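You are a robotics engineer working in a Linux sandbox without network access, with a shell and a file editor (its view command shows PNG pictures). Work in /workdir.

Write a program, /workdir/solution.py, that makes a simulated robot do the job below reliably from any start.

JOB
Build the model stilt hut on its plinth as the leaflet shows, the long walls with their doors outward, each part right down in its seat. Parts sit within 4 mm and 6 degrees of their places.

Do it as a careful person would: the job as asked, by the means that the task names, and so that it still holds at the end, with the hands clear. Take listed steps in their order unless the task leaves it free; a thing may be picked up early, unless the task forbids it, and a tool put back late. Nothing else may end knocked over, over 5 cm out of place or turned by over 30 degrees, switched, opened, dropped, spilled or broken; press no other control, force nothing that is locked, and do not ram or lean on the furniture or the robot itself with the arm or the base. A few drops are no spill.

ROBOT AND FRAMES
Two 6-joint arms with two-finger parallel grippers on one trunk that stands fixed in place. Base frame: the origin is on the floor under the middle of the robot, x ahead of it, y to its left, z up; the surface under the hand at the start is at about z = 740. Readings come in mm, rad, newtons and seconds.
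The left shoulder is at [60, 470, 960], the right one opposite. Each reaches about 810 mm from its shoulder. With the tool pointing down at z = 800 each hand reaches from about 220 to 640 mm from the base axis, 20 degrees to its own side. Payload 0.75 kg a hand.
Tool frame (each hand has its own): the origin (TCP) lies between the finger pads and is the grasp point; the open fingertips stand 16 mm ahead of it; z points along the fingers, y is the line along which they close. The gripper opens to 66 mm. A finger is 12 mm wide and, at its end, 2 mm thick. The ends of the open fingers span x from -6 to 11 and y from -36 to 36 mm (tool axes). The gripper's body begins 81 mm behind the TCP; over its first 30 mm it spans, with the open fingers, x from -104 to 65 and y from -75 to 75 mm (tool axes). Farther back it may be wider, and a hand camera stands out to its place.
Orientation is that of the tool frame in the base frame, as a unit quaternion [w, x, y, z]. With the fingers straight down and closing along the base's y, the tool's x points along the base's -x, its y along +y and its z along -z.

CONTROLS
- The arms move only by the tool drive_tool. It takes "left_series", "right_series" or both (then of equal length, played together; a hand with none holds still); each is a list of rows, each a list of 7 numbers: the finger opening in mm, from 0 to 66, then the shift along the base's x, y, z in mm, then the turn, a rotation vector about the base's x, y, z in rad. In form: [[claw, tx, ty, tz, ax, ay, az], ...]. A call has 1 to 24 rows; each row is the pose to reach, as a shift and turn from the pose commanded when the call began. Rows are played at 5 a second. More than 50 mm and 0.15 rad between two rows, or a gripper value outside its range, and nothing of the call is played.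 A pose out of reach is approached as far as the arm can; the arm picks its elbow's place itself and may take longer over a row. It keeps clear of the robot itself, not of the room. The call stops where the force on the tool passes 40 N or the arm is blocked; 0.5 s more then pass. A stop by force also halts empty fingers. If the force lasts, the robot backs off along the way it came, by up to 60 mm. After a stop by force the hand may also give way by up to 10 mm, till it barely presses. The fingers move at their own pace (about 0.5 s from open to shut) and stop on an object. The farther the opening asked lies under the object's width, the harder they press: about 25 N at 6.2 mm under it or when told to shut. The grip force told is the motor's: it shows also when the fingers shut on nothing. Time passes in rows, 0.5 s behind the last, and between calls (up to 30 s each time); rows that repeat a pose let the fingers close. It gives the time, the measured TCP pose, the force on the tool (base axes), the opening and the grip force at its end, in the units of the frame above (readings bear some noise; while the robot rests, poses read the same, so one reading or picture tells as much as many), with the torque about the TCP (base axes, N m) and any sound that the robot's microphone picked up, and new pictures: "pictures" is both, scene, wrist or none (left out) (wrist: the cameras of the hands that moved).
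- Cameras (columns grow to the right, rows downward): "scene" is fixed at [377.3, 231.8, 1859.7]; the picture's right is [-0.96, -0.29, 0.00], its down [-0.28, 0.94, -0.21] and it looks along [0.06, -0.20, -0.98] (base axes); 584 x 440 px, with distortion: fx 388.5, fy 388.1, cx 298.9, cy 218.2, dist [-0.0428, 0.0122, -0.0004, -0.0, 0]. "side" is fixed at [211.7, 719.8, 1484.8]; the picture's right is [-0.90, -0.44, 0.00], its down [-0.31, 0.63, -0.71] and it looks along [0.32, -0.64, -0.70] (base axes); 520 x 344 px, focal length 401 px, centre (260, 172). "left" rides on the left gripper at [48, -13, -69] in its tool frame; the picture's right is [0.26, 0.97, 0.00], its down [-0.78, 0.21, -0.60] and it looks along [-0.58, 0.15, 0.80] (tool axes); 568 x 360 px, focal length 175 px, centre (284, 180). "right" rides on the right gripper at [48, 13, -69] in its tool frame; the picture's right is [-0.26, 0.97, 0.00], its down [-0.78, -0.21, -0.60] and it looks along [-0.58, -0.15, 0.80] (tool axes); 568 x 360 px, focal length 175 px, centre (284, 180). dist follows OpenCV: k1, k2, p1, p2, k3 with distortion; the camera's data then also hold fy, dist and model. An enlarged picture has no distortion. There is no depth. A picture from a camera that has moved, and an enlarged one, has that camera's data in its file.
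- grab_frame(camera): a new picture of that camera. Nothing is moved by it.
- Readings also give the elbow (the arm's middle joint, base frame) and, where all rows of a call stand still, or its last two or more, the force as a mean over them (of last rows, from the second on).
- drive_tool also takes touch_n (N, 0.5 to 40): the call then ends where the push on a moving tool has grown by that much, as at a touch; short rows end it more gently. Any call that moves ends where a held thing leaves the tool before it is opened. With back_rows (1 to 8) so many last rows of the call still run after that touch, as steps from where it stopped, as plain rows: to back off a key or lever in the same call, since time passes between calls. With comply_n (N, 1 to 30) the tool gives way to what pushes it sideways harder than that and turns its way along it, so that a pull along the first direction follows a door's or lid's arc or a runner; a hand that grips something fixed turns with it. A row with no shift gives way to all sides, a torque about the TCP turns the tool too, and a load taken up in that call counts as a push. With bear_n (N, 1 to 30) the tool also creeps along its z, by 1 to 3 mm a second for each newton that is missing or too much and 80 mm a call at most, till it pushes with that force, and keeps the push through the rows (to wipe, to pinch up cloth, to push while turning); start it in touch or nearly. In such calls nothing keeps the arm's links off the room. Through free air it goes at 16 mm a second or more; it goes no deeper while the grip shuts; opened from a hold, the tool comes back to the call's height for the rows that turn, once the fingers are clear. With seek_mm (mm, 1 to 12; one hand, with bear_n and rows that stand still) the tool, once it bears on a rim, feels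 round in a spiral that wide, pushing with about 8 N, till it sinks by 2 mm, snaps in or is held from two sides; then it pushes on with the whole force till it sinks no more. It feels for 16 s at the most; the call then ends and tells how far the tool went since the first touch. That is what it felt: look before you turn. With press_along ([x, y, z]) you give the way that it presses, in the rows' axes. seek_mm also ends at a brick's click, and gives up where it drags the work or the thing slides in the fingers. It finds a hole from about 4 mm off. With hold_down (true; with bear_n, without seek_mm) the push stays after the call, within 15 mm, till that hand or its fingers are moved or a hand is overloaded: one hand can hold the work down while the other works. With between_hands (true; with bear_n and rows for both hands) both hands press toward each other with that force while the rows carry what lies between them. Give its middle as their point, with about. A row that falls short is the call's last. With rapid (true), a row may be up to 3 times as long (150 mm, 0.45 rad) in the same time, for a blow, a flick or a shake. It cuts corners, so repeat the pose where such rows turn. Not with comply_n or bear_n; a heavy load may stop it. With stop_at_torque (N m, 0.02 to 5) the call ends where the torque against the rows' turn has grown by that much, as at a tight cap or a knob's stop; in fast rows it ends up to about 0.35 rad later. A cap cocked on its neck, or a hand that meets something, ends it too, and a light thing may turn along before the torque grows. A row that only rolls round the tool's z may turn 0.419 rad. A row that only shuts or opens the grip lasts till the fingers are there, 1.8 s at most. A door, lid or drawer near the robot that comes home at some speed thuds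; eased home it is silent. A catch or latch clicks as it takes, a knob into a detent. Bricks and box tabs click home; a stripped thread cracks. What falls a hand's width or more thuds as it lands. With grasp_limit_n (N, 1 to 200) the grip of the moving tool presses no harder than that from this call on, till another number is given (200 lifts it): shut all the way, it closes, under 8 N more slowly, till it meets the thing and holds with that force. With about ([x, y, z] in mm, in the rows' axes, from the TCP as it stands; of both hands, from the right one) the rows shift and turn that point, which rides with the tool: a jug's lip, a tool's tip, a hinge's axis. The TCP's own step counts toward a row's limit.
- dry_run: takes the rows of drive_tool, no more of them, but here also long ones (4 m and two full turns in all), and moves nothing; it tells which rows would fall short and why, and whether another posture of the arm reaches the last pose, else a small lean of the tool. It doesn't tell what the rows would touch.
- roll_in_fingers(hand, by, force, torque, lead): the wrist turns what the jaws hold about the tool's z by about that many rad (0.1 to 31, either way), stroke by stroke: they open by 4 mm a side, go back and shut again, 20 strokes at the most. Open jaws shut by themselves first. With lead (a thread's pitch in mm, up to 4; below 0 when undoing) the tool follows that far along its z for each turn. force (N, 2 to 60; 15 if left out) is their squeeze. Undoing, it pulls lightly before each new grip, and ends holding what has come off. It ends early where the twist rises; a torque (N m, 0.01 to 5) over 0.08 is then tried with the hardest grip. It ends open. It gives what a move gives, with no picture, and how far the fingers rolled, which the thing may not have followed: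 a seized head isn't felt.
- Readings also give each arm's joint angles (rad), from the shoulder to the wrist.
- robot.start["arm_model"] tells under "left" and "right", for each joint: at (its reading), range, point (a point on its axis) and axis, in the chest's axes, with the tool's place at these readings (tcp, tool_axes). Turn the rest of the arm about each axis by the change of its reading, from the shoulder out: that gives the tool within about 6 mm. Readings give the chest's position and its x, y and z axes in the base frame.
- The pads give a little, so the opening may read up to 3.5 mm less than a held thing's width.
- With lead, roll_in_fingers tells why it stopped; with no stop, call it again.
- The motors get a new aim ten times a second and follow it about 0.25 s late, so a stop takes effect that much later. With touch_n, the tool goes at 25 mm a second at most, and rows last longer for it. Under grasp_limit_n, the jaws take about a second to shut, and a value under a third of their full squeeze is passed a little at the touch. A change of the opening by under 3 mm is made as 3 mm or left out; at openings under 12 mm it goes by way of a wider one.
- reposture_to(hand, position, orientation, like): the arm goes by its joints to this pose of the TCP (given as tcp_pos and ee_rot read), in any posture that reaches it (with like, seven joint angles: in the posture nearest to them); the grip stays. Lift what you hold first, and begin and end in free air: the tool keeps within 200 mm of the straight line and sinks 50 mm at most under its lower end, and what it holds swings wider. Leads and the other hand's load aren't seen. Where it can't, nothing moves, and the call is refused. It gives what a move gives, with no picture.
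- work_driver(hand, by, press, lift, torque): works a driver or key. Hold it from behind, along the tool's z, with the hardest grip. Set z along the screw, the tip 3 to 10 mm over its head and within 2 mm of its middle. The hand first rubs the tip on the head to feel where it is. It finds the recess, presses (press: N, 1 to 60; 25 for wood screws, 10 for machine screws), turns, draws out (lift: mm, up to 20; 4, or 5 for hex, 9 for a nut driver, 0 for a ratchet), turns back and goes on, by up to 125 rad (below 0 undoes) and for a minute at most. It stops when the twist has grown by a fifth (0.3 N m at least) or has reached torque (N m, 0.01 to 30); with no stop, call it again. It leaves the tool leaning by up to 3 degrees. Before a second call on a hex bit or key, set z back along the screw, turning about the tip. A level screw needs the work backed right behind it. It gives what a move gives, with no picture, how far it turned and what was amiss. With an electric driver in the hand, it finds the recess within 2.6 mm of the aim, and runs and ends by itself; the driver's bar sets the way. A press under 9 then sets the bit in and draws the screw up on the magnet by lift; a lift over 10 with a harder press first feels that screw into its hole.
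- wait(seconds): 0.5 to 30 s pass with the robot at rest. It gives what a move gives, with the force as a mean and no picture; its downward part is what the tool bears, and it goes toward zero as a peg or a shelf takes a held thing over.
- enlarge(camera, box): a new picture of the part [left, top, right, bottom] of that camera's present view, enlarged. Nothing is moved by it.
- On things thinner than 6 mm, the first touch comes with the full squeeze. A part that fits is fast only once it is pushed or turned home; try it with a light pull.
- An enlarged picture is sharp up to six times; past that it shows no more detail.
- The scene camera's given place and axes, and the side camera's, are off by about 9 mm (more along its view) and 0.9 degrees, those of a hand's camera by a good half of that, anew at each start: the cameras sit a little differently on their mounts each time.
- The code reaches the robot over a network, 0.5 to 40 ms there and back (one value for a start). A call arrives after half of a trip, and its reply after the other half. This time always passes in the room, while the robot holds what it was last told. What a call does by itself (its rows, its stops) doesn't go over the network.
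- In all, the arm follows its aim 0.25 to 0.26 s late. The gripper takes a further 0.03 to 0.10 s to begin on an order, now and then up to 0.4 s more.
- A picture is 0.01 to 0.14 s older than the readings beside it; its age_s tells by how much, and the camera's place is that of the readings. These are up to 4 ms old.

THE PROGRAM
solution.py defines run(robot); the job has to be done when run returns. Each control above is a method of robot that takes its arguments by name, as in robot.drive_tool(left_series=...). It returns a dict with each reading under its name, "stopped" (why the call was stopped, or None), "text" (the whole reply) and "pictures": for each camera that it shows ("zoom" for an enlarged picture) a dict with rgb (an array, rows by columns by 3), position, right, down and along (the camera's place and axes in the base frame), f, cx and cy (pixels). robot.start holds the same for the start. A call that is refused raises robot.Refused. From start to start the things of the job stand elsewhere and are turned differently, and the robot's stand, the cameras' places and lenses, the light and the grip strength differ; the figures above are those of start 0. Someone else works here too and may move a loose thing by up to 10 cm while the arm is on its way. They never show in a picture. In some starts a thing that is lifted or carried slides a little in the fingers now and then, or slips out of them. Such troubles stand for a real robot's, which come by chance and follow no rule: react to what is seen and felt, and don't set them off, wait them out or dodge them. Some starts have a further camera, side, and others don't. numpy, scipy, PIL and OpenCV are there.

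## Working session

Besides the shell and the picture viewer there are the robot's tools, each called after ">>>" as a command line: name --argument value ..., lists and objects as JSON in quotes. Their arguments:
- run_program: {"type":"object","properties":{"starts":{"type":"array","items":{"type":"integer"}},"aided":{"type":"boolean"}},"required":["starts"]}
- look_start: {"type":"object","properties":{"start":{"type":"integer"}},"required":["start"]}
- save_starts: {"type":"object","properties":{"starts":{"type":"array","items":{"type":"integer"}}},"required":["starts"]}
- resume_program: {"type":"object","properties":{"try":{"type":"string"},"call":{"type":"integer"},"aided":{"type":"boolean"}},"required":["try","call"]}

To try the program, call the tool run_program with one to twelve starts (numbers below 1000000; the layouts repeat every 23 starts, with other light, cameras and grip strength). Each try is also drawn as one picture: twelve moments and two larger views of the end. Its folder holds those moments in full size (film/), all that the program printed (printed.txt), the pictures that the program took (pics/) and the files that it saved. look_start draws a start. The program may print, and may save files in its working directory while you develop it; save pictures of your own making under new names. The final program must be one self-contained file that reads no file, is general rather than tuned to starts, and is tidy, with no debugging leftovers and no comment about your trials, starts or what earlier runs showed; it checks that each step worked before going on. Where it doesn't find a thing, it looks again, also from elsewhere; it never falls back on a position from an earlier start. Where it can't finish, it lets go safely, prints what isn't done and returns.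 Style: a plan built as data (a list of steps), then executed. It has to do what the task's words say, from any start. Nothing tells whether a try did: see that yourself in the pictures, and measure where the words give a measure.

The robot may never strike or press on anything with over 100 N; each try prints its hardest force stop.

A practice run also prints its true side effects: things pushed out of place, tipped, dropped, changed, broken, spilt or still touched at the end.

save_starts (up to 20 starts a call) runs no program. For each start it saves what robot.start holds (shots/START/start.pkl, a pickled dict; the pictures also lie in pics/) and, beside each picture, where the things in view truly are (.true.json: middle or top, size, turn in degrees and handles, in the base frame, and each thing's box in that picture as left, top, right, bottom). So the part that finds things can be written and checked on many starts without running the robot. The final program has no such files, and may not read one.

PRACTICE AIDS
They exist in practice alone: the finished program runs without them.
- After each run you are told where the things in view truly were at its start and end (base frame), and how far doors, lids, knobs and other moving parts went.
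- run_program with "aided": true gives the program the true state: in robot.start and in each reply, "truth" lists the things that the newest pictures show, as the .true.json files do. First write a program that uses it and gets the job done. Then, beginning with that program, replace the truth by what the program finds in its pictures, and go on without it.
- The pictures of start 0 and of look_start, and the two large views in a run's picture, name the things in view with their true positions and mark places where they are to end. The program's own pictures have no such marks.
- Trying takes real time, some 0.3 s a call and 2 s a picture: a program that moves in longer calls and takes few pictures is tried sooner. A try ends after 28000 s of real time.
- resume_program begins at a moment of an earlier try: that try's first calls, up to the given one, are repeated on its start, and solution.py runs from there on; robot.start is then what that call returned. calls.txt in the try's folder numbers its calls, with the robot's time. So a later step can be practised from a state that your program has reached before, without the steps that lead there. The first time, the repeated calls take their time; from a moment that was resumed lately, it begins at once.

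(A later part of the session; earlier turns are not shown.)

```bash
cd /workdir && cat dev/m5_find.py
```

```text
from m3_kit import *
from m4_vision import *
# ---------------------------------------------------------------- finding things in a picture

GLARE = 243.0


def camera_pose(picture):
    axes = np.array([picture["right"], picture["down"], picture["along"]]).T
    return pose(picture["position"], Rotation.from_matrix(axes).as_matrix())


def stitch(whole, tiles):
    """One large picture from enlarged parts of a view, no brighter than they or the whole view, which fills in where they glare."""
    f = max(tile["f"] for tile in tiles)
    spans = [(np.array([[0, 0], t["rgb"].shape[1::-1]]) - (t["cx"], t["cy"])) * f / t["f"] for t in tiles]
    low, high = np.floor(np.min(spans, (0, 1))), np.ceil(np.max(spans, (0, 1)))
    size = tuple(int(n) for n in high - low)

    def lay(picture, layer):
        scale = f / picture["f"]
        shift = -low - 0.5 - scale * (np.array([picture["cx"], picture["cy"]]) - 0.5)
        return cv2.warpAffine(layer, np.c_[scale * np.eye(2), shift], size, flags=cv2.INTER_CUBIC)

    guide = lay(whole, whole["rgb"])
    rgb, best, gains = guide.astype(np.float32), np.zeros(size[::-1], np.uint8), []
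    for tile in tiles:
        rows, columns = np.indices(tile["rgb"].shape[:2])
        depth = np.minimum(np.minimum(rows, rows[::-1]), np.minimum(columns, columns[:, ::-1]))
        laid, inner = lay(tile, tile["rgb"]), lay(tile, np.clip(depth - 2, 0, 255).astype(np.uint8))
        given, own = guide[inner > 0][::5], laid[inner > 0][::5] + 0.5
        fair = (given[:, 1] > 40) & (given.max(1) < GLARE) & (own.max(1) < GLARE)
        fair &= given[:, 1] >= np.median(given[fair, 1]) if fair.any() else False
        gains.append(np.median(given[fair] / own[fair], axis=0) if fair.any() else np.ones(3))
        given, own = guide[inner > best], laid[inner > best]
        glare = np.clip((own - GLARE) / 8, 0, 1)
        rgb[inner > best] = own * gains[-1] + glare * np.maximum(given - own * gains[-1], 0)
        best = np.maximum(best, inner)
    rgb /= max(np.median(gains, axis=0).min(), 1)
    return dict(rgb=np.clip(rgb, 0, 255).astype(np.uint8), f=f, cx=-low[0], cy=-low[1])


def tint_of(colour):
    """Redness, blueness and brightness, as logarithms."""
    log = np.log(np.asarray(colour, np.float32) + DARK_LEVEL)
    return np.stack([log[..., 0] - log[..., 1], log[..., 2] - log[..., 1], log[..., 1]], -1)


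def misfit(gap, width, shade, shine):
    """The squared size of a difference of tints, where so much shade and shine cost nothing."""
    too_far = np.maximum(0, np.maximum(gap[..., 2] - shine, -gap[..., 2] - shade))
    return (gap[..., 0] ** 2 + gap[..., 1] ** 2) / width ** 2 + (too_far / 0.06) ** 2


def hue_vote(shot, body, others):
    """From -1 to 1: whether the pixels that a body would cover have its hue rather than that of what lies behind it."""
    others = [other for other in others if other is not body]
    columns, rows = np.mgrid[3:shot.size[0]:6, 3:shot.size[1]:6].reshape(2, -1)
    with_it, without = (Hits(shot, bodies, np.c_[columns, rows]) for bodies in ([body] + others, others))
    colours = cv2.blur(shot.rgb, (3, 3))[rows, columns]
    seen, own, behind = (tint_of(c)[:, :2] for c in (colours, PALETTE[with_it.material], PALETTE[without.material]))
    fair = (colours.max(1) > 45) & (colours.max(1) < 250) & with_it.drawn
    rest = fair & (with_it.body > 0)
    seen = seen - (np.median((seen - own)[rest], axis=0) if rest.any() else 0)
    telling = fair & (with_it.body == 0) & (without.material != UNKNOWN) & (np.linalg.norm(own - behind, axis=1) > 0.2)
    votes = np.sign(np.square(seen - behind).sum(1) - np.square(seen - own).sum(1))[telling]
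    return votes.sum() / (len(votes) + 40)


class Tints:
    """How much each pixel of a shot looks like each material, from -1 to 1, judged against the table's colour."""

    def __init__(self, shot, distance):
        self.shot, self.distance, self.maps = shot, distance, {}
        self.step = max(1, round(1.6 * shot.f / distance))
        colours = cv2.resize(shot.rgb, None, fx=1 / self.step, fy=1 / self.step, interpolation=cv2.INTER_AREA).astype(np.float32)
        tint = tint_of(colours)
        spots = shot.project([(x, y, TABLE_Z) for x in range(320, 800, 10) for y in range(-520, 520, 10)])
        cells = self.cells(spots[shot.holds(spots, 4)], tint.shape)
        v, u = np.indices(tint.shape[:2], np.float32) / tint.shape[1] - 0.4
        terms = np.stack([np.ones_like(u), u, v, u * u, u * v, v * v], -1)
        samples, at, trend = tint[cells], terms[cells], np.zeros((6, 3))
        greyish = (abs(samples[:, :2] - tint_of(PALETTE[0])[:2]).max(1) < 0.13) & (samples[:, 2] > 4.3)
        level = np.median(samples[greyish], axis=0) if greyish.any() else tint_of(PALETTE[0])
        for width in (0.05, 0.035, 0.025, 0.02):
            weight = np.exp(-0.5 * np.square((samples - level - at @ trend) / (width, width, 4 * width)).sum(1))[:, None]
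            trend = np.linalg.solve(at.T @ (weight * at) + 0.1 * np.eye(6), at.T @ (weight * (samples - level)))
        self.tint = tint - level - terms @ trend.astype(np.float32)
        self.unlike_table = misfit(self.tint, 0.025, 0.6, 0.05)
        self.open = np.ones(tint.shape[:2], np.float32)
        self.maps[MATERIALS.index("white")] = self.maps[MATERIALS.index("shaded")] = self.whiteness(colours)

    def cells(self, pixels, shape):
        cells = np.rint((pixels + 0.5) / self.step - 0.5).astype(int)
        return np.clip(cells[..., 1], 0, shape[0] - 1), np.clip(cells[..., 0], 0, shape[1] - 1)

    def whiteness(self, colours):
        """White is brighter than the table or, in the shade, warmer than the table's shadows; in glare it outshines what is near."""
        red, blue, bright = self.tint.transpose(2, 0, 1)
        apart = (red - blue + np.where(bright > 0, 0.6, 0.14) * bright - 0.04) / 0.035
        plain = np.minimum((0.3 - (red - blue) - 0.3 * np.maximum(bright, 0)) / 0.05, (0.12 - abs(red + blue + 0.02)) / 0.04)
        glare, level = np.clip((colours.max(2) - GLARE + 4) / 10, 0, 1), np.where(plain > 0, colours.mean(2), 255)
        outshining = cv2.morphologyEx(level, cv2.MORPH_TOPHAT, np.ones((19, 19))) / 16
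        white = (1 - glare) * np.clip(apart, -0.6, 1) + glare * np.clip(outshining - 0.2, 0, 1)
        return np.clip(np.minimum(white, np.minimum(plain, (bright + 0.9) / 0.2)), -1, 1)

    def likeness(self, material):
        if material not in self.maps:
            own = tint_of(PALETTE[material]) - tint_of(PALETTE[0])
            unlike = misfit(self.tint - own, 0.05 + 0.2 * norm(own[:2]), 0.75, 0.2 if PALETTE[material, 1] > 100 else 0.4)
            self.maps[material] = np.clip(np.minimum(1.2 - unlike / 4, (self.unlike_table - unlike - 1) / 3), -1, 1)
        return self.maps[material]

    def cover(self, bodies, table):
        """Leaves out the pixels that these bodies account for, and trusts those off the table by half."""
        shown, eye = np.zeros(self.open.shape, np.uint8), inverse(self.shot.frame.world)
        solids = [(apply(body.world, solid.corners), solid.material) for body in bodies for solid in body.shape.solids]
        for corners, material in sorted(solids, key=lambda item: item[0][:, 2].max()):
            corners = apply(eye, corners)
            if corners[:, 2].min() > 5:
                cells = np.rint((self.shot.pixels(corners) + 0.5) / self.step - 0.5).astype(np.int32)
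                cv2.fillConvexPoly(shown, cv2.convexHull(cells), material)
        pixels = (np.indices(shown.shape)[::-1].reshape(2, -1).T + 0.5) * self.step - 0.5
        ground = apply(inverse(table.world), self.shot.on_level(pixels, TABLE_Z))
        self.open[:] = np.where((abs(ground) < table.shape.high + 5).all(1), 1, 0.5).reshape(shown.shape)
        for material in np.unique(shown[shown > 0]):
            there = shown == material
            zone = cv2.dilate(there.astype(np.uint8), np.ones((3, 3))) > 0
            usual = np.median(self.tint[there], axis=0)
            width = max(0.04, 2.5 * np.median(np.linalg.norm((self.tint[there] - usual)[:, :2], axis=1)))
            novel = np.clip(misfit(self.tint[zone] - usual, width, 0.8, 0.45) / 3 - 1, 0, 1)
            self.open[zone] = np.minimum(self.open[zone], novel * (MATERIALS[material] not in ("paper", "black")))

    def read(self, materials, pixels):
        """Likeness at pixels (tries x points x 2) to the material of each point; 0 where nothing can be told."""
        rows, columns = self.cells(pixels, self.tint.shape)
        out = np.zeros(rows.shape, np.float32)
        for material in np.unique(materials):
            some = materials == material
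            out[:, some] = self.likeness(material)[rows[:, some], columns[:, some]]
        return out * self.open[rows, columns] * self.shot.holds(pixels)

    def patches(self, shape):
        """The middles of the two largest patches of a shape's colour that nothing accounts for."""
        like = cv2.blur(self.likeness(shape.solids[0].material) * self.open * (self.open > 0.5), (3, 3)) > 0.4
        _, _, stats, middles = cv2.connectedComponentsWithStats(cv2.morphologyEx(like.astype(np.uint8), cv2.MORPH_CLOSE, np.ones((5, 5))))
        areas = stats[1:, cv2.CC_STAT_AREA] * (self.step * self.distance / self.shot.f) ** 2
        return [(middles[1 + i] + 0.5) * self.step - 0.5 for i in np.argsort(-areas)[:2] if areas[i] > max(120, 0.3 * areas.max())]

    def table_pose(self):
        """The pose of the table top, from the near side of the largest patch of its colour."""
        bare = cv2.morphologyEx((self.unlike_table < 3).astype(np.uint8), cv2.MORPH_OPEN, np.ones((3, 3)))
        _, labels, stats, _ = cv2.connectedComponentsWithStats(bare, connectivity=4)
        rows, columns = np.nonzero(labels == 1 + stats[1:, cv2.CC_STAT_AREA].argmax())
        points = self.shot.on_level((np.c_[columns, rows] + 0.5) * self.step - 0.5, TABLE_Z)
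        yaw = (cv2.minAreaRect(points[:, :2].astype(np.float32))[2] * DEG + math.pi / 4) % (math.pi / 2) - math.pi / 4

        def rim(axis, outermost):
            flat = points @ rot_z(yaw)
            strips = flat[:, 1 - axis] // 40
            return np.array([strip[outermost(strip[:, axis])] for strip in (flat[strips == s] for s in np.unique(strips))])

        near = rim(0, np.argmin)
        runs = near[len(near) // 3:] - near[:-(len(near) // 3)]
        yaw -= np.median(np.arctan2(runs[:, 0], runs[:, 1]))
        middle = np.mean([np.median(rim(1, outermost)[:, 1]) for outermost in (np.argmin, np.argmax)])
        return upright(0, 0, TABLE_Z, yaw) @ pose((np.median(rim(0, np.argmin)[:, 0]) + SHAPES["table"].high[0], middle, 0))


class Stamp:
    """The pixels that a body covers in a shot and those just round it, with their materials."""

    def __init__(self, shot, body, others=(), count=500):
        self.anchor = shot.project(apply(body.world, body.shape.core))
        corners = shot.project(apply(body.world, body.shape.corners))
        low, high = corners.min(0), corners.max(0)
        pitch = math.sqrt(cv2.contourArea(cv2.convexHull(corners.astype(np.float32))) / count * 2.5) + 1e-3
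        pitch = max(pitch, (high - low).max() / 60)
        grid = np.stack(np.meshgrid(*(np.arange(a - 2.2 * pitch, b + 2.2 * pitch, pitch) for a, b in zip(low, high))), -1)
        pixels = grid.reshape(-1, 2)
        alone = Hits(shot, [body], pixels)
        hits = Hits(shot, [body] + [o for o in others if o is not body], pixels) if others else alone
        inside = (hits.body == 0) & (shot.holds(pixels) if others else True)
        self.in_view = inside.sum() / ((alone.body == 0).sum() + 1e-9)
        self.materials = hits.material[inside]
        counts = np.bincount(self.materials, minlength=1)
        self.main, self.weights = counts.argmax(), 1 / np.sqrt(counts[self.materials] + 0.1 * counts.max())
        round_it = cv2.dilate(inside.reshape(grid.shape[:2]).astype(np.uint8), np.ones((3, 3))).ravel() > 0
        self.inner, self.outer = pixels[inside] - self.anchor, pixels[round_it & (hits.material <= 0)] - self.anchor

    def scores(self, tints, anchors):
        """How well the colours fit with the body's middle at these pixels."""
        inner = tints.read(self.materials, anchors[:, None] + self.inner)
        outer = tints.read(np.full(len(self.outer), self.main), anchors[:, None] + self.outer)
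        return inner @ self.weights / (self.weights.sum() + 1e-9) - np.maximum(outer, 0).sum(1) / (len(self.outer) + 1e-9)


def likely_poses(tints, kind, rests, spots, count):
    """The poses whose colours fit best, of a thing in any of these resting poses over any of these points."""
    shot, shape, found = tints.shot, SHAPES[kind], []
    promise = cv2.dilate(cv2.blur(tints.likeness(shape.solids[0].material) * tints.open, (3, 3)), np.ones((11, 11)))
    for rest in rests:
        middle = apply(rest, shape.core)
        points = spots + (0, 0, middle[2] - TABLE_Z)
        anchors = shot.project(points)
        hopeful = (promise[tints.cells(anchors, promise.shape)] > 0.4) & shot.holds(anchors)
        points, anchors = points[hopeful], anchors[hopeful]
        blocks = np.unique(points // (tints.distance / 8.5), axis=0, return_inverse=True)[1].ravel()
        turns = int(np.clip(1.25 * np.linalg.norm((apply(rest, shape.corners) - middle)[:, :2], axis=1).max(), 16, 48)) // 4 * 4
        needed = turns // 2 if kind in TWOFOLD and rest[2, 2] > 0.99 else turns
        for block, turn in itertools.product(np.unique(blocks), range(needed)):
            rows = np.flatnonzero(blocks == block)
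            centred = upright(0, 0, 0, 2 * math.pi * turn / turns) @ shifted(rest, -middle)
            stamp = Stamp(shot, Body(kind, shape, shifted(centred, points[rows].mean(0))), count=250)
            scores = stamp.scores(tints, anchors[rows])
            found += [(scores[i], shifted(centred, points[rows[i]])) for i in np.argsort(-scores)[:12] if scores[i] > 0.1]
    return distinct(found, shape, count, 4)


def distinct(scored, shape, count, crowd):
    """So many of the best scored poses, no two alike and no more than a crowd at one spot."""
    kept = []
    for _, place in sorted(scored, key=lambda item: -item[0]):
        rivals = [other for other in kept if norm(apply(other, shape.core) - apply(place, shape.core)) < 0.4 * shape.radius]
        if len(rivals) < crowd and all(norm(other[:3, :3] - place[:3, :3]) > 0.7 for other in rivals):
            kept.append(place)
            if len(kept) == count:
                break
    return kept


def tumbled_poses(tints, kind, relief, count):
    """The poses whose colours fit best, of a thing that leans or lies at any angle on a relief."""
    shot, shape, random = tints.shot, SHAPES[kind], np.random.default_rng(0)
    shifts = np.mgrid[-12:13:3, -12:13:3].reshape(2, -1).T * shot.f / tints.distance

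    def let_down(rotation, pixel):
        points, level = (shape.start - shape.centre) @ rotation.T, TABLE_Z + 25
        for _ in range(2):
            level += relief.lift(shot.on_level(pixel, level) + points - 3 * unit(points * (1, 1, 0)), 0, 0)
        return pose(shot.on_level(pixel, level)[0] - rotation @ shape.centre, rotation)

    def tried(rotation, pixel):
        stamp = Stamp(shot, Body(kind, shape, let_down(rotation, pixel)), count=200)
        scores = stamp.scores(tints, stamp.anchor + shifts)
        place = let_down(rotation, pixel + shifts[scores.argmax()])
        return scores.max() - relief.overhang(shape, place) / 60, place

    found = [tried(rotation, pixel) for pixel in tints.patches(shape) for rotation in Rotation.random(600, random).as_matrix()]
    for width in (12 * DEG, 6 * DEG):
        found += [tried(rot(turn) @ place[:3, :3], shot.project(apply(place, shape.centre)))
                  for place in distinct(found, shape, count, count) for turn in random.normal(0, width, (20, 3))]
    return distinct(found, shape, count, count)
```

```bash
cd /workdir && cat dev/m11_build.py
```

```text
from m10_choose import *
# ---------------------------------------------------------------- the job

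TOUR = [((380, 300, 960), -30, 0, 0), ((420, 120, 950), -45, 25, 80), ((470, 200, 960), 0, 30, -100),
        ((400, 60, 950), -80, 30, 0), ((450, 250, 950), -20, 20, 160)]
SEARCH = [((480, 260, 960), 0, 0, 0), ((480, 260, 960), -90, 0, 0), ((400, 330, 960), 90, 0, 0), ((330, 230, 1000), -40, 0, 180),
          ((470, 60, 1000), -60, 25, 90)]
TALLEST = TABLE_Z + 125
UNWEDGED = 2.2  # how much higher a fingertip stays over the gap between two parts, lest it sticks in it


class Builder:
    def __init__(self, robot):
        self.site = Site(robot)
        self.hands = [Hand(self.site, name) for name in ("left", "right")]
        self.planner, self.stages = Planner(self.site, self.hands), leaflet_stages()
        self.seats, self.hauled = [seat for stage in self.stages for seat in stage], np.eye(4)
        self.laid = self.vain_searches = 0

    def use(self, hand):
        for other in self.hands:
            if other is not hand:
                other.park()
        return hand

    @property
    def loose(self):
        return [part for part in self.site.named(*KIT) if part.parent is not self.site.plinth]

    # ---- finding out where things are

    def survey(self):
        for hand in self.hands:
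            hand.repost(hand.joints(hand.parking))
        self.site.things.clear()
        self.site.first_survey()
        return True

    def calibrate(self, hand):
        self.use(hand).travel(hand.aimed((400, 330, 1000), -20, 0, 0))
        sightings = 0
        for opening in (30, WIDEST):
            hand.set_opening(opening)
            self.site.sight_fingers(hand)
        for view in TOUR:
            hand.travel(hand.aimed(*view))
            sightings += self.site.sight_room(hand)
        return sightings >= 3

    def go_to_see(self, part):
        """Takes a hand to where its camera has a good and new view of a part; tells which, if any."""
        def worth(option):
            hand, tool = option
            camera = Frame(tool @ hand.camera.local)
            shown = Outline(Shot(self.site.lenses[hand.name], camera), [part], self.site.things).weight.sum()
            return shown * min(norm(camera.world[:3, 3] - hand.camera.world[:3, 3]), 70)

        top = np.r_[part.middle[:2], max(part.corners[:, 2].max() + 30, TALLEST)]
        hand, tool = max(self.planner.pointings(top, (0, 40, 90, 150), 50, 10), key=worth, default=(None, None))
        if hand:
            self.use(hand).travel(tool, 50)
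        return hand

    def examine(self):
        """Takes a close look at the doubtful parts and sets aside those that aren't clearly there."""
        for part in [part for part in self.loose if not part.sure]:
            hand = self.go_to_see(part)
            note("== examine", part.name, part.world[:3, 3])  # dev
            if not (hand and hand.behold(part, part.middle, 5.0) and part.support > 0.72):
                note("  refuted")  # dev
                self.site.forget(part)
                self.site.refuted.append(part)

    def take_stock(self):
        """Brings the map up to date: from above and then, for what that doesn't show, with the hands' cameras."""
        site = self.site
        self.use(None)
        tints = site.panorama("scene", site.scene)
        site.follow_plinth(tints)
        site.check(tints)
        site.suspects = [thing for thing in site.suspects if thing.parent is site.plinth]
        for _ in range(3):
            site.complete(tints)
            refuted = len(site.refuted)
            self.examine()
            if len(site.refuted) == refuted:
                break
        for hand, view in itertools.product(self.hands, SEARCH) if self.vain_searches < 3 else ():
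            if not site.whole:
                tool = hand.aimed(*view)
                self.use(hand).travel(lifted(hand, tool, max(hand.intrusion(hand.relief(), tool[None], 12, WIDEST)[0] + 30, 0)), WIDEST)
                note("== search", hand.name, view)  # dev
                if site.sight_room(hand):
                    site.complete(site.panorama(hand.name, Frame(hand.camera.world)), hand.fingers)
                    self.examine()
        site.reinstate()
        self.vain_searches = 0 if site.whole else self.vain_searches + 1

    def empty_hands(self):
        for hand in self.hands:
            hand.set_squeeze(FIRM)
            hand.relax()
            if hand.held:
                hand.feel_down(self.planner.refuge(hand))
            elif hand.opening < hand.width - 2:
                hand.set_opening(hand.width + 8)

    def regroup(self):
        self.empty_hands()
        self.take_stock()

    def find_parts(self):
        self.take_stock()
        return True

    # ---- moving the plinth

    @property
    def origin(self):
        """Where the plinth would stand had the robot not moved it."""
        return self.site.plinth.world @ inverse(self.hauled)

    def clearances(self, rooms, but=()):
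        """Carries that take loose parts out of these rooms."""
        parts = [part for part in self.loose if part.parent is None and part not in but and any(common_area(part, room) for room in rooms)]
        parts.sort(key=lambda part: min(norm(part.middle - room.middle) for room in rooms))
        return (self.planner.aside(part, rooms) for part in parts)

    def slide_plinth(self, hand, point, shift, gap=0.0):
        """Takes a point of the plinth along with a hand that is at it, or so far from it, and keeps count of how far it has gone."""
        plinth, way = self.site.plinth, unit(shift)
        origin, before, start = self.origin, plinth.world, hand.hand.world[:3, 3] + gap * way
        try:
            hand.haul(shift + gap * way)
        finally:
            plinth.local = dragged(before, point, (hand.hand.world[:3, 3] - start) * (1, 1, 0))
            self.hauled = inverse(origin) @ plinth.world
        if gap:
            hand.move(shifted(hand.hand.world, -gap * way), learn=False)
        hand.let_go(plinth)
        self.take_stock()
        self.hauled = inverse(origin) @ plinth.world
        note("  hauled", gap_between(self.origin, plinth.world) * [1, 1, 1, 57, 57, 57])  # dev

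    def drag(self, haul):
        note("== HAUL", haul.hand.name, "cost", haul.cost, "tilt", lean_of(-haul.grasp) / DEG, *haul.place, haul.part.world[:3, 3], yaw_of(haul.part.world) / DEG)  # dev
        self.use(haul.hand).close_on(haul.part, haul.grasp, haul.width, 7.0)
        self.slide_plinth(haul.hand, *haul.place)

    def shove(self, push):
        note("== PUSH", push.hand.name, "cost", push.cost, "tilt", lean_of(-push.grasp) / DEG, push.place)  # dev
        self.use(push.hand).get_beside(push.part, shifted(push.grasp, -8 * unit(push.place @ push.part.world[:3, :3])), WIDEST)
        self.slide_plinth(push.hand, np.zeros(3), push.place, 8.0)

    def draw_plinth_near(self):
        haul = self.planner.nearer(self.origin, self.in_order(self.stages))
        if np.isinf(haul.cost):
            return True
        carries = list(self.clearances(self.planner.swept(*haul.place)))
        if not carries:
            self.drag(haul)
        elif np.isfinite(cheapest(carries).cost):
            self.make(cheapest(carries))
        else:
            raise Trouble("there is no room to draw the plinth nearer")
        return False

    def lay_ready(self):
        """Moves a part early if the hut would later be in the way of taking it or passing it on; tells whether none is left."""
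        for seat, parts, things, cost in self.planner.awkward_seats(self.in_order(self.stages))[:4 * (self.laid < 5)]:
            at_once, by_plinth = (cheapest(carries) for carries in zip(*(self.planner.ready(seat, part, things) for part in parts)))
            note("== ready", seat.label, cost, at_once.cost, by_plinth.cost)  # dev
            if min(at_once.cost, by_plinth.cost + RELAY_COST) < cost - 1:
                self.laid += 1
                if at_once.cost > by_plinth.cost + RELAY_COST:
                    self.make(by_plinth)
                    at_once = self.planner.ready(seat, by_plinth.part, things)[0]
                if np.isfinite(at_once.cost):
                    self.make(at_once)
                return False
        return True

    def return_plinth(self):
        if in_place(self.origin, self.site.plinth.world, 0.94):
            return True
        push = self.planner.homeward(self.origin)
        if np.isinf(push.cost):
            raise Trouble("the plinth can't be taken back")
        self.shove(push)
        return False

    # ---- seating parts

    def guided(self, seat, variant):
        """A seat's place, shifted and turned as the parts that guide it are seen to stand."""
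        if not seat.guides:
            return self.site.plinth.world @ variant
        given = np.array([(x, y, variant[2, 3] + seat.depth) for _, (x, y) in seat.guides])
        seen = np.array([apply(guide.part.local @ inverse(guide.part.home), point) for (guide, _), point in zip(seat.guides, given)])
        turn = rot_z(math.asin(np.cross(unit(given[1] - given[0]), unit(seen[1] - seen[0]))[2]))
        return self.site.plinth.world @ pose((seen.mean(0) - turn @ given.mean(0)) * (1, 1, 0), turn) @ variant

    def insert(self, hand, seat, variant):
        """Sinks the held part into its seat, as deep as the fingers have room for, and lets go once it is seen to be in."""
        part, opening = hand.held, Opening(seat)
        feet = np.array([apply(inverse(variant), (x, y, variant[2, 3])) for _, (x, y) in seat.guides] or [(0, 0, 0)])
        mouth = lambda: raised(self.guided(seat, variant), seat.depth)
        for _ in range(5):
            hand.bring(mouth())
            tool = hand.holding(self.guided(seat, variant))[None]
            (cost,), (lift,) = rate_tools(hand, hand.relief(), tool, np.array([hand.width + 5]), seat.depth + 8, seat.spare, 0.4)
            if np.isinf(cost):
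                raise Trouble(f"there is no room to seat the {seat.label} as it is held")
            lift = min(lift + UNWEDGED, seat.spare) if lift > 2 else lift
            hand.align(mouth, feet, 0.8)
            hand.set_squeeze(SOFT if seat.tippy else FIRM)
            place, stop = self.guided(seat, variant), opening.inside if seat.tippy else lift
            felt = hand.peck(place, feet, opening)
            if felt < opening.inside + 1.5 and not seat.tippy:
                felt = hand.sink(raised(place @ pose(opening.likeliest()), lift), feet, 1.5 * (lift == 0)) + lift
            hand.check_hold((0.3, 0.5), (2, 4))
            seen = apply(inverse(self.guided(seat, variant)) @ part.world, feet)
            note("  rests", felt, "seen", (seen - feet).round(1).tolist(), "lift", lift)  # dev
            if max(felt, seen[:, 2].max()) < max(stop + 2, 0.45 * seat.depth):
                break
            hand.rise(seat.depth - felt + 10)
            hand.set_squeeze(FIRM)
        else:
            raise Trouble(f"the {seat.label} doesn't go in")
        if stop > lift:
            hand.sink(raised(place @ pose(opening.likeliest()), lift + 0.5), feet, 0.0, seat.push)
        hand.release()
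        part.parent, part.local, part.home, seat.part = self.site.plinth, variant, variant, part
        self.settle(hand, seat)

    def burdens(self, seat):
        """The filled seats whose parts are guided by this one's or lie over it."""
        return [other for other in self.seats if other.part and (
            seat in dict(other.guides) or other.place[2, 3] > seat.place[2, 3] and common_area(seat.part, other.part) > 400)]

    def unseat(self, seat):
        """Takes the part of a seat, and those on it, for loose ones again."""
        while self.burdens(seat):
            self.unseat(self.burdens(seat)[0])
        seat.part.attach(None)
        seat.part.sure, seat.part = False, None

    def judge(self, hand, seat):
        """Looks at a seated part: how far it is off sideways and how far it stands proud, as shares of what may be."""
        part = seat.part
        part.local = part.home
        support = hand.look(part.middle, part, spread(0.7, 0.7, 1, 1), spread(1, 1.5, 6, 4), spread(5, 8, 8, 10))
        off = abs(twist_between(part.home, part.local)) / (2.2, 2.2, 1.8, 3 * DEG, 3 * DEG, 3 * DEG)
        off[5] *= part.name != "stilt"
        note("  seated", support, twist_between(part.home, part.local) * [1, 1, 1, 57, 57, 57])  # dev
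        return (off[[0, 1, 5]].max(), off[2:5].max()) if support > 0.45 else (np.inf, np.inf)

    def settle(self, hand, seat):
        """Makes sure, from a second side if in doubt, that a part is right down in its seat; presses it home or takes it for loose."""
        part = seat.part
        for leniency, second in ((1.0, False), (1.2, True), (1.4, False), (1.6, True)):
            if second:
                hand = self.go_to_see(part) or hand
            sideways, proud = self.judge(hand, seat)
            if max(sideways, proud) < leniency:
                return
            if leniency == 1.2 and sideways < 1.6 and not seat.tippy:
                top = apply(part.world, (0, 0, seat.top))
                for hand, tool in self.planner.pointings(top + 5 * UP, (0,), 0, 20)[:1]:
                    self.use(hand).press(part, inverse(part.world) @ raised(tool, -5))
        self.unseat(seat)
        raise Trouble(f"the {seat.label} isn't right in its seat")

    def follow_up(self):
        """Sees to the things that a look has found amiss."""
        site = self.site
        if any(thing.parent is not site.plinth for thing in site.suspects if thing in site.things):
            note("== suspects", [thing.name for thing in site.suspects])  # dev
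            self.take_stock()
        for seat in self.seats[::-1]:
            if seat.part in site.suspects:
                note("== suspect", seat.label)  # dev
                self.verify(seat)
        site.suspects.clear()

    def verify(self, seat):
        """Goes to look at a seated part; one that lies under others only has to be there."""
        hand = self.go_to_see(seat.part)
        if hand and not self.burdens(seat):
            self.settle(hand, seat)
        elif hand and np.isinf(self.judge(hand, seat)[0]) and seat.part.vote < -0.3:
            self.unseat(seat)
            raise Trouble(f"the {seat.label} has left its seat")

    def in_order(self, stages):
        """The empty seats of these steps of the leaflet, the farther ones of each first."""
        return [seat for stage in stages for seat in sorted(stage, key=lambda seat: -(self.site.plinth.world @ seat.place)[0, 3]) if not seat.part]

    def due(self):
        """The empty seats of the leaflet's first unfinished step, the parts for them, and the parts that lie on other things."""
        seats = next(seats for stage in self.stages if (seats := self.in_order([stage])))
        litter = [part for part in self.loose if part.parent is None and part.corners[:, 2].min() > TABLE_Z + 8
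                  or common_area(part, self.site.plinth) > 150]
        return seats, [part for part in self.loose if part.name in {seat.kind for seat in seats}], sorted(litter, key=lambda part: -part.middle[2])

    def rake(self):
        """Strokes a part that is due, but can't be carried off, to where there is more room; tells whether there was one."""
        _, wanted, litter = self.due()
        stroke = cheapest(self.planner.stroke(part) for part in litter + wanted if part.parent is None and not self.planner.aside(part).hand)
        if stroke.hand:
            note("== RAKE", stroke.part.name, stroke.hand.name, "cost", stroke.cost, stroke.place)  # dev
            self.use(stroke.hand).get_beside(stroke.part, stroke.grasp, stroke.width)
            stroke.hand.sweep(stroke.place)
            self.site.forget(stroke.part)
            self.take_stock()
        return stroke.hand is not None

    def next_carry(self):
        """The carry that best furthers the leaflet's first unfinished step; what lies on other things goes first."""
        planner, loose, (seats, wanted, litter) = self.planner, self.loose, self.due()
        fitting = lambda seat, parts: [part for part in parts if part.name == seat.kind]
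        hemmed = [part for part in wanted if not planner.takes(part, STANDING, self.hands[0].relief(part), False)]
        around = lambda parts: [Body("room", CLEARING, upright(*part.middle[:2], TABLE_Z)) for part in parts]
        options = itertools.chain(
            (planner.toward(seat, litter) for seat in seats if len(litter) == 1 and fitting(seat, litter)),
            (planner.aside(part) for part in litter),
            (planner.toward(seat, fitting(seat, loose)) for seat in seats),
            self.clearances(around(hemmed), wanted), self.clearances([HANDOVER] + around(wanted), wanted))
        return next((carry for carry in options if np.isfinite(carry.cost)), NO_CARRY)

    def make(self, carry):
        hand = self.use(carry.hand)
        note("==", carry.seat.label if carry.seat else "RELAY " + carry.part.name, hand.name, "cost", carry.cost, "tilt", lean_of(-carry.grasp) / DEG, "at", carry.grasp[:3, 3], "" if np.allclose(carry.grasp, carry.entry) else "LEANED", "" if lean_of(carry.part.world) < 0.1 else "FROM %d TO %d" % (lean_of(carry.part.world) / DEG, lean_of(carry.place) / DEG), "t", max(h.reply["t"] for h in self.hands))  # dev
        hand.pick(carry.part, carry.grasp, carry.entry, carry.width)
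        if carry.seat:
            self.insert(hand, carry.seat, carry.place)
        else:
            hand.put_down(carry.place, carry.tilt)

    def build(self, count):
        """Makes one carry toward having so many parts in their seats; tells whether they are."""
        seated = lambda: sum(seat.part is not None for seat in self.seats) >= count
        self.follow_up()
        if not seated():
            carry = self.next_carry()
            if carry.hand:
                self.make(carry)
            elif not self.rake() and self.draw_plinth_near():
                raise Trouble(f"no part can be brought to the place of the {self.in_order(self.stages)[0].label}")
        self.follow_up()
        return seated()

    def inspect(self):
        """Looks once more at all that lies on top; tells whether the hut is whole."""
        if not self.build(len(self.seats)):
            return False
        for seat in self.seats:
            if not self.burdens(seat):
                note("== inspect", seat.label)  # dev
                self.verify(seat)
        self.follow_up()
        return True

    def finish(self):
        self.empty_hands()
        self.use(None)
        return True


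Step = collections.namedtuple("Step", "title act arguments")


def make_plan(builder):
    """The steps of the job; each one's act tells whether it is done, and is repeated till it is."""
    plan = [Step("look over the table", builder.survey, ())]
    plan += [Step(f"find out where the {hand.name} hand truly is", builder.calibrate, (hand,)) for hand in builder.hands]
    plan += [Step("find all the parts", builder.find_parts, ()), Step("draw the plinth within reach", builder.draw_plinth_near, ()),
             Step("lay awkward parts ready", builder.lay_ready, ())]
    plan += [Step(f"seat part {i + 1} ({seat.kind})", builder.build, (i + 1,)) for i, seat in enumerate(builder.seats)]
    return plan + [Step("put the plinth back", builder.return_plinth, ()), Step("inspect the hut", builder.inspect, ()),
                   Step("take the hands clear", builder.finish, ())]


def carry_out(builder, step):
    """Repeats a step till it is done, regrouping after any trouble; tells whether it got done."""
    troubles, shaken = 0, False
    for _ in range(30):
        try:
            if shaken:
                builder.regroup()
            shaken, builder.planner.whim = False, 0.3 * troubles
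            if step.act(*step.arguments):
                return True
        except (Trouble, builder.site.robot.Refused) as trouble:
            print(f"{step.title}: {trouble}")
            note("TROUBLE", trouble)  # dev
            troubles, shaken = troubles + 1, bool(builder.site.named("plinth"))
            if troubles > 8:
                break
    return False


def run(robot):
    builder = Builder(robot)
    plan = make_plan(builder)
    for i, step in enumerate(plan):
        if not carry_out(builder, step):
            carry_out(builder, plan[-1])
            print("Not done:", "; ".join(left.title for left in plan[i:-1] or plan[-1:]))
            return
    print("The hut is built.")
```

```bash
cd /workdir && cat dev/m9_hand.py
```

```text
from m8_plan import *
# ---------------------------------------------------------------- what one hand can do

FIRM, SOFT = 200, 1
DROOP = 16.0


def eased(first, last, rows):
    """So many steps between two sets of joint angles, shorter ones at both ends."""
    steps = np.minimum(np.minimum(np.arange(1, rows + 3), np.arange(rows + 2, 0, -1)), 3)
    return list(first + np.outer(np.cumsum(steps) / steps.sum(), last - first))


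def overlap(part, tool):
    """How far the fingertips reach down past the top of a part."""
    return part.corners[:, 2].max() - placed_fingers(tool[None], [20])[0, :, 2].min()


class Opening:
    """Where a seat's opening may truly be, sideways of where it is seen, given the tries that have missed it."""

    GUESSES = np.array([(x, y, 0) for x in range(-9, 10) for y in range(-9, 10)]) / 3

    def __init__(self, seat):
        self.gates, self.push, self.inside = seat.gates, seat.push, seat.gates[-1][0] - 3.2
        self.odds = (1 + np.square(self.GUESSES).sum(1) / 4) ** -3

    def passes(self, offsets, play):
        return 1 / (1 + np.square((self.GUESSES - offsets[..., None, :])[..., :2] / play).sum(-1) ** 2)

    def likeliest(self):
        return self.GUESSES[(math.prod(self.passes(self.GUESSES, play) for _, play in self.gates) @ self.odds).argmax()]

    def missed(self, offset, height):
        """Takes in that a try at an offset has ended at a height; tells whether one of the gates accounts for that."""
        if height > self.gates[0][0] + 3:
            return False
        for level, play in self.gates:
            through = height < level - 2.2 and level > self.gates[-1][0]
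            self.odds *= 0.1 + (self.passes(offset, play) if through else 1 - self.passes(offset, play))
            if not through:
                return True


class Hand(Arm):
    def __init__(self, site, name):
        super().__init__(site.robot, name)
        self.site, self.held, self.squeeze = site, None, FIRM
        self.parking = self.aimed((80, 250, 1080), -85, 0, 0)

    def aimed(self, position, heading, tilt, roll):
        """A tool pose given for the left hand, in degrees, mirrored for the right one."""
        s = self.side
        return pose(np.multiply(position, (1, s, 1)), rot_z(s * heading * DEG) @ rot_y(math.pi - tilt * DEG) @ rot_z(s * roll * DEG))

    def relief(self, *without):
        return Relief([thing for thing in self.site.things if thing is not self.held and thing not in without] + [PLATFORM])

    def intrusion(self, relief, tools, margin, opening=0.0, droop=1.0):
        """By how much the hand and what it holds, which may slide down by so much, would have to rise to be clear at each pose."""
        need = hand_lift(relief, self, tools, np.full(len(tools), max(self.width, opening)), margin)
        if self.held:
            need = np.maximum(need, relief.lift(placed(tools @ self.held.local, self.held.shape.start), margin, droop))
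        return need

    # ---- moving

    def send(self, commands, **options):
        stopped = super().send(commands, **options)
        if self.held and self.width < 3:
            part, self.held = self.held, None
            self.site.forget(part)
            raise Trouble(f"the {part.name} has slipped out of the fingers")
        return stopped

    def crossing(self, first, last):
        tools = [self.kinematics.forward(q) for q in np.linspace(first, last, 9)]
        gaps = np.array([gap_between(a, b) for a, b in zip(tools, tools[1:])])
        pace = max(np.linalg.norm(gaps[:, :3], axis=1).max() / 42, np.linalg.norm(gaps[:, 3:], axis=1).max() / 0.125)
        return eased(first, last, math.ceil(8 * pace))

    def route(self, goal, opening):
        """Joint angles that lead up, and those that lead across and down to a pose, no higher than it takes to clear everything."""
        relief, ends = self.relief(), (self.hand.world, goal)
        for level in np.arange(min(end[2, 3] for end in ends), 1150, 12):
            rises = [np.linspace(0, h, math.ceil(h / 14) + 1) for h in (max(level - end[2, 3], 0) for end in ends)]
            up, down = (np.array([lifted(self, end, h) for h in rise]) for end, rise in zip(ends, rises))
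            first, last = (np.clip(self.joints(leg), LOWEST, HIGHEST) for leg in (up, down))
            across = self.crossing(first[-1], last[-1])
            tools = np.array([self.truth.tool(q) for q in np.linspace(first[-1], last[-1], 2 * len(across))])
            drawn_in = [tool for tool in down if norm(tool[:2, 3] - goal[:2, 3]) > 2]
            if (self.intrusion(relief, tools, 12, opening, DROOP).max() < -8
                    and (not drawn_in or self.intrusion(relief, np.array(drawn_in), 2, opening).max() < 0)):
                return [*first[1:], *first[1:][-1:]], [*across, *last[1:][-1:], *last[-2::-1]]
        raise Trouble("there is no free way for the hand")

    def travel(self, goal, opening=None):
        """Goes to a pose over all that stands in between; the fingers take a new opening once they are up."""
        opening = self.opening if opening is None else float(np.clip(opening, 0, WIDEST))
        (up, onward), self.bias = self.route(goal, opening), np.eye(4)
        if up and opening != self.opening:
            self.unhindered(self.follow(up))
            up = []
        self.opening = opening
        self.unhindered(self.follow(up + onward, hold=1))
        if self.astray:
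            self.repost(self.commanded)

    def unhindered(self, stopped):
        if stopped:
            raise Trouble(f"the {self.name} hand was stopped on its way")

    def move(self, goal, pace=5.0, learn=True):
        """Moves the tool along a straight line, by so many mm a row."""
        start = self.hand.world
        gap = gap_between(start, goal)
        count = math.ceil(max(norm(gap[:3]) / pace, norm(gap[3:]) / 0.05, 0.1))
        self.unhindered(self.follow([self.joints(blend(start, goal, (i + 1) / count)) for i in range(count)], learn))

    def rise(self, height):
        self.move(lifted(self, self.hand.world, height), learn=False)

    def care(self, points):
        """How much each shift and turn of the tool matters when these points of it have to meet their places."""
        return 1 / np.array([0.4, 0.4, 1.2, 0.7 * DEG, 0.7 * DEG, min(0.8 * DEG, 0.8 / (norm(points[0] - points[-1]) + 1))])

    def miss(self, goal, points):
        return np.linalg.norm((apply(goal, points) - apply(self.hand.world, points))[:, :2], axis=1).max()

    def hover(self, goal, points, within, tries=4):
        """Creeps down to a pose till some points of the tool lie near enough to their places sideways."""
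        while tries > 0:
            above = self.hand.world[2, 3] - goal[2, 3]
            if self.miss(goal, points) < within and -1.5 < above < 1.5:
                return
            self.unhindered(self.creep(raised(goal, max(0.45 * above * (above > 5), above - 14)), points.mean(0), self.care(points)))
            tries -= above < 5 or self.hand.world[2, 3] - goal[2, 3] > max(0.85 * above, above - 6)
            note("  hover", self.miss(goal, points), self.hand.world[2, 3] - goal[2, 3])  # dev

    def lower(self, goal, points, past=0.0, push=6.5):
        """Goes down in short steps to a pose or so far past it; tells how far above it the hand has come to rest."""
        above = aim = self.hand.world[2, 3] - goal[2, 3]
        for _ in range(30):
            if above < 0.7 - past or above - aim >= push or aim <= -past - 3.5:
                break
            before, aim = above, max(min(aim, above) - 3.0, min(-past, aim - 1.5))
            stopped = self.creep(raised(goal, aim), points.mean(0), self.care(points) * (1, 1, 2, 1, 1, 1), learn=False)
            above = self.hand.world[2, 3] - goal[2, 3]
            note("  lower", aim, apply(self.hand.world, points.mean(0)) - apply(goal, points.mean(0)), gap_between(goal, self.hand.world)[3:] / DEG, np.array(self.reply[self.name + "_contact_force"]), stopped)  # dev
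            if stopped:
                break
            if above > before + 1:
                aim = above
        return above

    def haul(self, shift):
        """Drags what the fingers hold across the table, leading the soft joints by the pull that it takes."""
        start, way, pull = self.hand.world, unit(shift), 3 * unit(shift)
        for _ in range(int(norm(shift) / 2) + 20):
            done = (self.hand.world[:3, 3] - start[:3, 3]) @ way
            if done > norm(shift) - 1.5 or norm(pull) > 22 or self.width < 3:
                break
            goal = shifted(start, min(done + 4, norm(shift)) * way)
            q = self.joints(goal)
            lead = self.slack.leads(q, np.sign(self.joints(shifted(goal, way)) - q), 0.0)
            self.unhindered(self.send([q + lead + pull @ self.kinematics.jacobian(q)[:3] / STIFFNESS] * 2))
            pull += np.clip(0.25 * (goal[:3, 3] - self.hand.world[:3, 3]), -1, 1)
            note("  haul", done, pull, gap_between(goal, self.hand.world) * [1, 1, 1, 57, 57, 57], self.width, np.array(self.reply[self.name + "_contact_force"]))  # dev
        self.relax()

    def sweep(self, shift):
        """Pushes a light thing along with the fingertips and leaves it."""
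        for step in (shift, -8 * unit(shift)):
            self.move(shifted(self.hand.world, step), learn=False)
        self.rise(60)

    def relax(self):
        """Stops pushing on what the hand touches."""
        self.send([self.q + self.slack.leads(self.q, np.zeros(6), self.commanded - self.q)])

    def set_opening(self, opening):
        self.opening = float(np.clip(opening, 0, WIDEST))
        self.send([self.commanded] * 2)

    def set_squeeze(self, newtons):
        if newtons != self.squeeze:
            self.squeeze = newtons
            self.send([self.commanded] * 4, grasp_limit_n=newtons)

    def park(self):
        if norm(self.hand.world[:3, 3] - self.parking[:3, 3]) > 60:
            self.travel(self.parking)

    # ---- looking

    def look(self, point, sought, *doubts):
        """Corrects the poses of the hand, of the things near a point and, within the first doubt that will do, of the sought one.

        Tells how well the sought one's edges agree, and notes other things whose edges don't."""
        site = self.site
        shots = [site.hand_shot(self), site.hand_shot(self, point, 2.2)]
        known = [thing for thing in site.things if thing.name != "leaflet" and thing is not sought
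                 and norm(thing.middle - point) < 170 + thing.shape.radius]
        others, given = site.things + self.fingers + [site.table], {thing: thing.local for thing in known + [sought]}
        free = {self.hand: spread(1.2, 0.3)}
        for thing in known:
            if thing.parent is None:
                free[thing] = planar(thing, 1.0, 0.3) if thing is site.plinth else planar(thing, 2.0, 2.0)
            elif thing is not self.held:
                thing.local, free[thing] = thing.home, spread(0.5, 0.5, 0.3, 0.6)
        if known:
            Fit([(shots[0], known)], free, others).settle((6,))
        best = (-1.0,)
        for doubt in doubts:
            sought.local = given[sought]
            alone = Fit([(shot, [sought]) for shot in shots], {sought: doubt}, others, 3.0)
            support = alone.search((4.0, 2.0), 400, 200).settle((5, 3)).support(sought)[0]
            note("  alone", support, twist_between(given[sought], sought.local) * [1, 1, 1, 57, 57, 57])  # dev
            if support > best[0] + 0.06:
                best = support, sought.local, doubt
            if support > 0.9:
                break
        sought.local = given[sought]
        fit = Fit([(shot, known + [sought]) for shot in shots], {**free, sought: best[2]}, others)
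        sought.local = best[1]
        support = fit.settle((4, 3)).support(sought)[0]
        sought.vote = hue_vote(shots[1], sought, others)
        support *= sought.vote > -0.65
        show("look", fit)  # dev
        note("  each", [(t.name, t.parent is site.plinth, round(float(s), 2), int(n)) for t in known for s, n in [fit.support(t)] if n > 10 and s < 0.65])  # dev
        amiss = [thing for thing in known for share, count in [fit.support(thing)] if count > 40 and share < 0.35]
        site.suspects += [thing for thing in amiss if thing not in site.suspects]
        for thing in amiss + [sought] * int(support < 0.45):
            thing.local = given[thing]
        seen, sought.doubt = self.hand.local, fit.covariance(sought)
        if fit.support(*known, sought)[0] > 0.55:
            self.truth.learn(self.q, self.camera.world, fit.covariance(self.hand) + spread(0.7, 0.15))
            self.bias = inverse(self.truth.tool(self.q)) @ seen
        self.update()
        note("  look", sought.name, np.array(fit.support(sought)), "vote", sought.vote, "all", np.array(fit.support(*known)), "bias", twist_between(np.eye(4), self.bias) * [1, 1, 1, 57, 57, 57], "sd", np.sqrt(np.diag(fit.covariance(sought))) * [1, 1, 1, 57, 57, 57])  # dev
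        return support

    def behold(self, part, point, doubt):
        """Looks at a part that rests somewhere and may be so far off its pose, or askew; tells whether it is there."""
        level, askew = planar(part, doubt, 1.2 * doubt), planar(part, doubt, 1.2 * doubt, 0.7 * doubt, 1.3 * doubt)
        if part.parent is not None:
            level, askew = spread(0.7, 0.7), spread(0.7, 0.7, 0.3, doubt)
        part.support = self.look(point, part, level, askew)
        part.home, part.sure = part.local, part.support > 0.55
        return part.sure

    def plain_view(self, tool):
        """A pose near this one in which the held part stands out well against what lies behind it."""
        part, site = self.held, self.site
        tools = np.array([lifted(self, shifted(tool, (x, y, 0)), z) for z in (0, 25) for x in (0, -24, 24) for y in (0, -24, 24)])
        fair = np.isfinite(strain(self, tools)) & (self.intrusion(self.relief(), tools, 7) < 0)
        shot = Shot(site.lenses[self.name], self.camera)
        outline = Outline(shot, [part], self.fingers)
        pixels = np.vstack([outline.pixel + step * outline.across for step in (-7, -3, 3, 7)])
        best = np.inf, tools[0]
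        for option in tools[fair] if len(pixels) else ():
            shot.frame = Frame(option @ self.camera.local)
            behind = Hits(shot, [thing for thing in site.things if thing is not part], pixels).material
            alike = (behind != UNKNOWN) & (abs(PALETTE[behind] - PALETTE[part.shape.solids[0].material]).max(1) < 40)
            best = min(best, (alike.mean() + 0.0005 * norm(option[:3, 3] - tool[:3, 3]), option), key=lambda item: item[0])
        return best[1]

    # ---- taking and putting

    def free_opening(self, relief, tool, width, most):
        """The widest opening up to so much over a width at which the fingers keep clear at a pose."""
        for extra in np.arange(most, 5, -2.0):
            opening = min(width + extra, WIDEST)
            if relief.lift(placed_fingers(tool[None], [opening]), 3, 0.0)[0] < 0:
                return opening
        return min(width + 5, WIDEST)

    def close_on(self, thing, entry, width, over):
        """Comes down from so far above a tool pose, given in a thing's frame, and shuts the fingers on so much of a width."""
        relief, pads = self.relief(thing), PAD_MIDDLE[None]
        opening = self.free_opening(relief, thing.world @ entry, width, 21)
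        self.travel(lifted(self, thing.world @ entry, over + 22), opening)
        for doubt, height in ((5.0, over + 6), (1.5, min(over, 7))):
            if not self.behold(thing, apply(thing.world @ entry, PAD_MIDDLE), doubt):
                raise Trouble(f"the {thing.name} isn't where it was")
            if np.isinf(rate_tools(self, self.relief(thing), (thing.world @ entry)[None], np.array([width + 7]), 20, 2.5, 0.4)[0][0]):
                raise Trouble(f"there is no room to take the {thing.name} this way")
            self.hover(raised(thing.world @ entry, height), pads, 1.5)
        if self.lower(thing.world @ entry, pads) > 3:
            raise Trouble(f"the fingers don't get down to the {thing.name}")
        self.set_opening(0)
        note("  gripped", self.width, width, twist_between(thing.world @ entry, self.hand.world))  # dev
        if not -4.5 < self.width - width < 2.5:
            self.set_opening(opening)
            raise Trouble(f"the fingers don't hold the {thing.name}")

    def get_beside(self, thing, tool, opening):
        """Brings the fingers down beside a thing, to a tool pose given in its frame."""
        self.travel(lifted(self, thing.world @ tool, 45), opening)
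        if not self.behold(thing, apply(thing.world @ tool, TIP), 5.0):
            raise Trouble(f"the {thing.name} isn't where it was")
        self.hover(raised(thing.world @ tool, 18), TIP[None], 1.5)
        if self.lower(thing.world @ tool, TIP[None]) > 3:
            raise Trouble(f"the fingers don't get down beside the {thing.name}")

    def pick(self, part, grasp, entry, width):
        self.close_on(part, entry, width, overlap(part, part.world @ entry))
        off = twist_between(part.world @ entry, self.hand.world) * (1, 0, 1, 0, 1, 0)
        self.held, part.parent, part.local = part, self.hand, inverse(grasp @ nudge(off))
        part.doubt = self.play(0.7, 1.5, 0.3, 0.6) * (1 if np.allclose(grasp, entry) else 6)
        part.was = part.local  # dev
        self.rise(20)

    def play(self, shift, turn, across=0.1, askew=0.2):
        """The covariance of the held part's pose if it slides and turns so much between the pads."""
        sizes = [shift, across, shift, askew * DEG, turn * DEG, askew * DEG]
        return carried(np.diag(np.square(sizes)), inverse(self.held.local) @ pose(PAD_MIDDLE))

    def holding(self, place):
        """The tool pose that puts the held part at a place."""
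        return place @ inverse(self.held.local)

    def see_hold(self, *plays):
        """Finds how the part sits in the fingers now, having moved there by any of so many mm and degrees; tells whether it could."""
        part = self.held
        doubts = [part.doubt + self.play(*play) for play in plays]
        seen = self.look(apply(part.world, part.shape.middle * (1, 1, 0.3)), part, *doubts) > 0.45
        note("  in hand", twist_between(part.was, part.local) * [1, 1, 1, 57, 57, 57])  # dev
        return seen

    def check_hold(self, *plays):
        if not self.see_hold(*plays):
            raise Trouble(f"the {self.held.name} doesn't sit in the fingers as it should")
        if self.site.plinth in self.site.suspects:
            raise Trouble("the plinth isn't where it was")

    def bring(self, place):
        """Carries the held part to over a place and looks how it sits in the fingers."""
        self.travel(self.plain_view(lifted(self, self.holding(place), 16)))
        self.check_hold((0.1, 0.2), (4, 10))

    def align(self, aim, feet, within):
        """Brings these points of the held part just over their places, in the pose that aim tells as the pictures show it."""
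        self.move(lifted(self, self.holding(aim()), 12))
        self.hover(self.holding(raised(aim(), 6)), apply(self.held.local, feet), 2 * within, 2)
        self.check_hold((0.05, 0.1, 0.03, 0.05), (3, 6))
        self.hover(self.holding(raised(aim(), 2.2)), apply(self.held.local, feet), within)

    def sink(self, place, feet, past=0.0, push=6.5):
        """Lowers the held part to a place; tells how far above it it has come to rest."""
        return self.lower(self.holding(place), apply(self.held.local, feet), past, push)

    def peck(self, place, feet, opening):
        """Tries the held part on a seat, each time where its opening most likely is; tells how far above the place it ends."""
        part, inside = self.held, opening.inside
        for attempt in range(6):
            aim = place @ pose(opening.likeliest())
            if attempt:
                self.rise(2.5)
                self.hover(self.holding(raised(aim, max(height + 2.2, inside + 5))), apply(part.local, feet), 0.6, 3)
            height = self.sink(raised(aim, inside), feet, 0.0, opening.push) + inside
            offset = (apply(inverse(place) @ part.world, feet) - feet).mean(0)
            note("  peck", opening.likeliest()[:2], offset, height)  # dev
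            if height < inside + 1.5 or not opening.missed(offset, height):
                break
        return height

    def release(self):
        part = self.held
        self.relax()
        self.held = None
        part.attach(None)
        self.let_go(part)

    def let_go(self, part):
        self.set_opening(self.free_opening(self.relief(part), self.hand.world, self.width + 0.5, 17))
        self.set_squeeze(FIRM)
        if part.name == "flag" and not clear_of_itself("flag", part.world, (inverse(part.world) @ self.hand.world)[None], [self.width])[0]:
            self.move(self.hand.world @ DRAWN_BACK, learn=False)
        self.rise(overlap(part, self.hand.world) + 8)

    def put_down(self, place, tilt):
        """Sets the held part down at a place, where it is to sink back from a tilt."""
        part, middle = self.held, self.held.shape.middle[None]
        self.bring(place)
        self.align(lambda: place, middle, 2.5)
        above = self.sink(place, middle, 1.5)
        note("  rests", above)  # dev
        self.release()
        part.local, part.tumbled = place @ inverse(tilt), False
        if not self.behold(part, part.middle, 3.0 + 4 * lean_of(tilt)):
            raise Trouble(f"the {part.name} hasn't stayed where it was put")

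    def feel_down(self, place):
        """Puts the held part down by touch, where it may not be seen well."""
        part = self.held
        self.travel(lifted(self, self.holding(place), 45))
        self.see_hold((0.5, 1), (4, 10), (10, 25, 1, 3))
        self.move(lifted(self, self.holding(place), 25))
        self.sink(place, part.shape.middle[None], 10.0)
        self.release()
        part.local, part.sure = place, False

    def press(self, part, touch):
        """Pushes a part down to its home with the shut fingertips; touch is their pose in its frame."""
        self.travel(lifted(self, part.world @ touch, 25), 0.0)
        self.look(apply(part.world @ touch, TIP), part, spread(0.7, 0.7, 1, 1))
        self.hover(raised(part.world @ touch, 3), TIP[None], 1.2)
        rise = apply(part.local @ touch, TIP)[2] - apply(part.home @ touch, TIP)[2]
        above = self.lower(raised(part.world @ touch, -rise), TIP[None], 1.0, 5.5)
        note("  pressed", rise, above)  # dev
        self.rise(20)
        self.set_opening(30)
```

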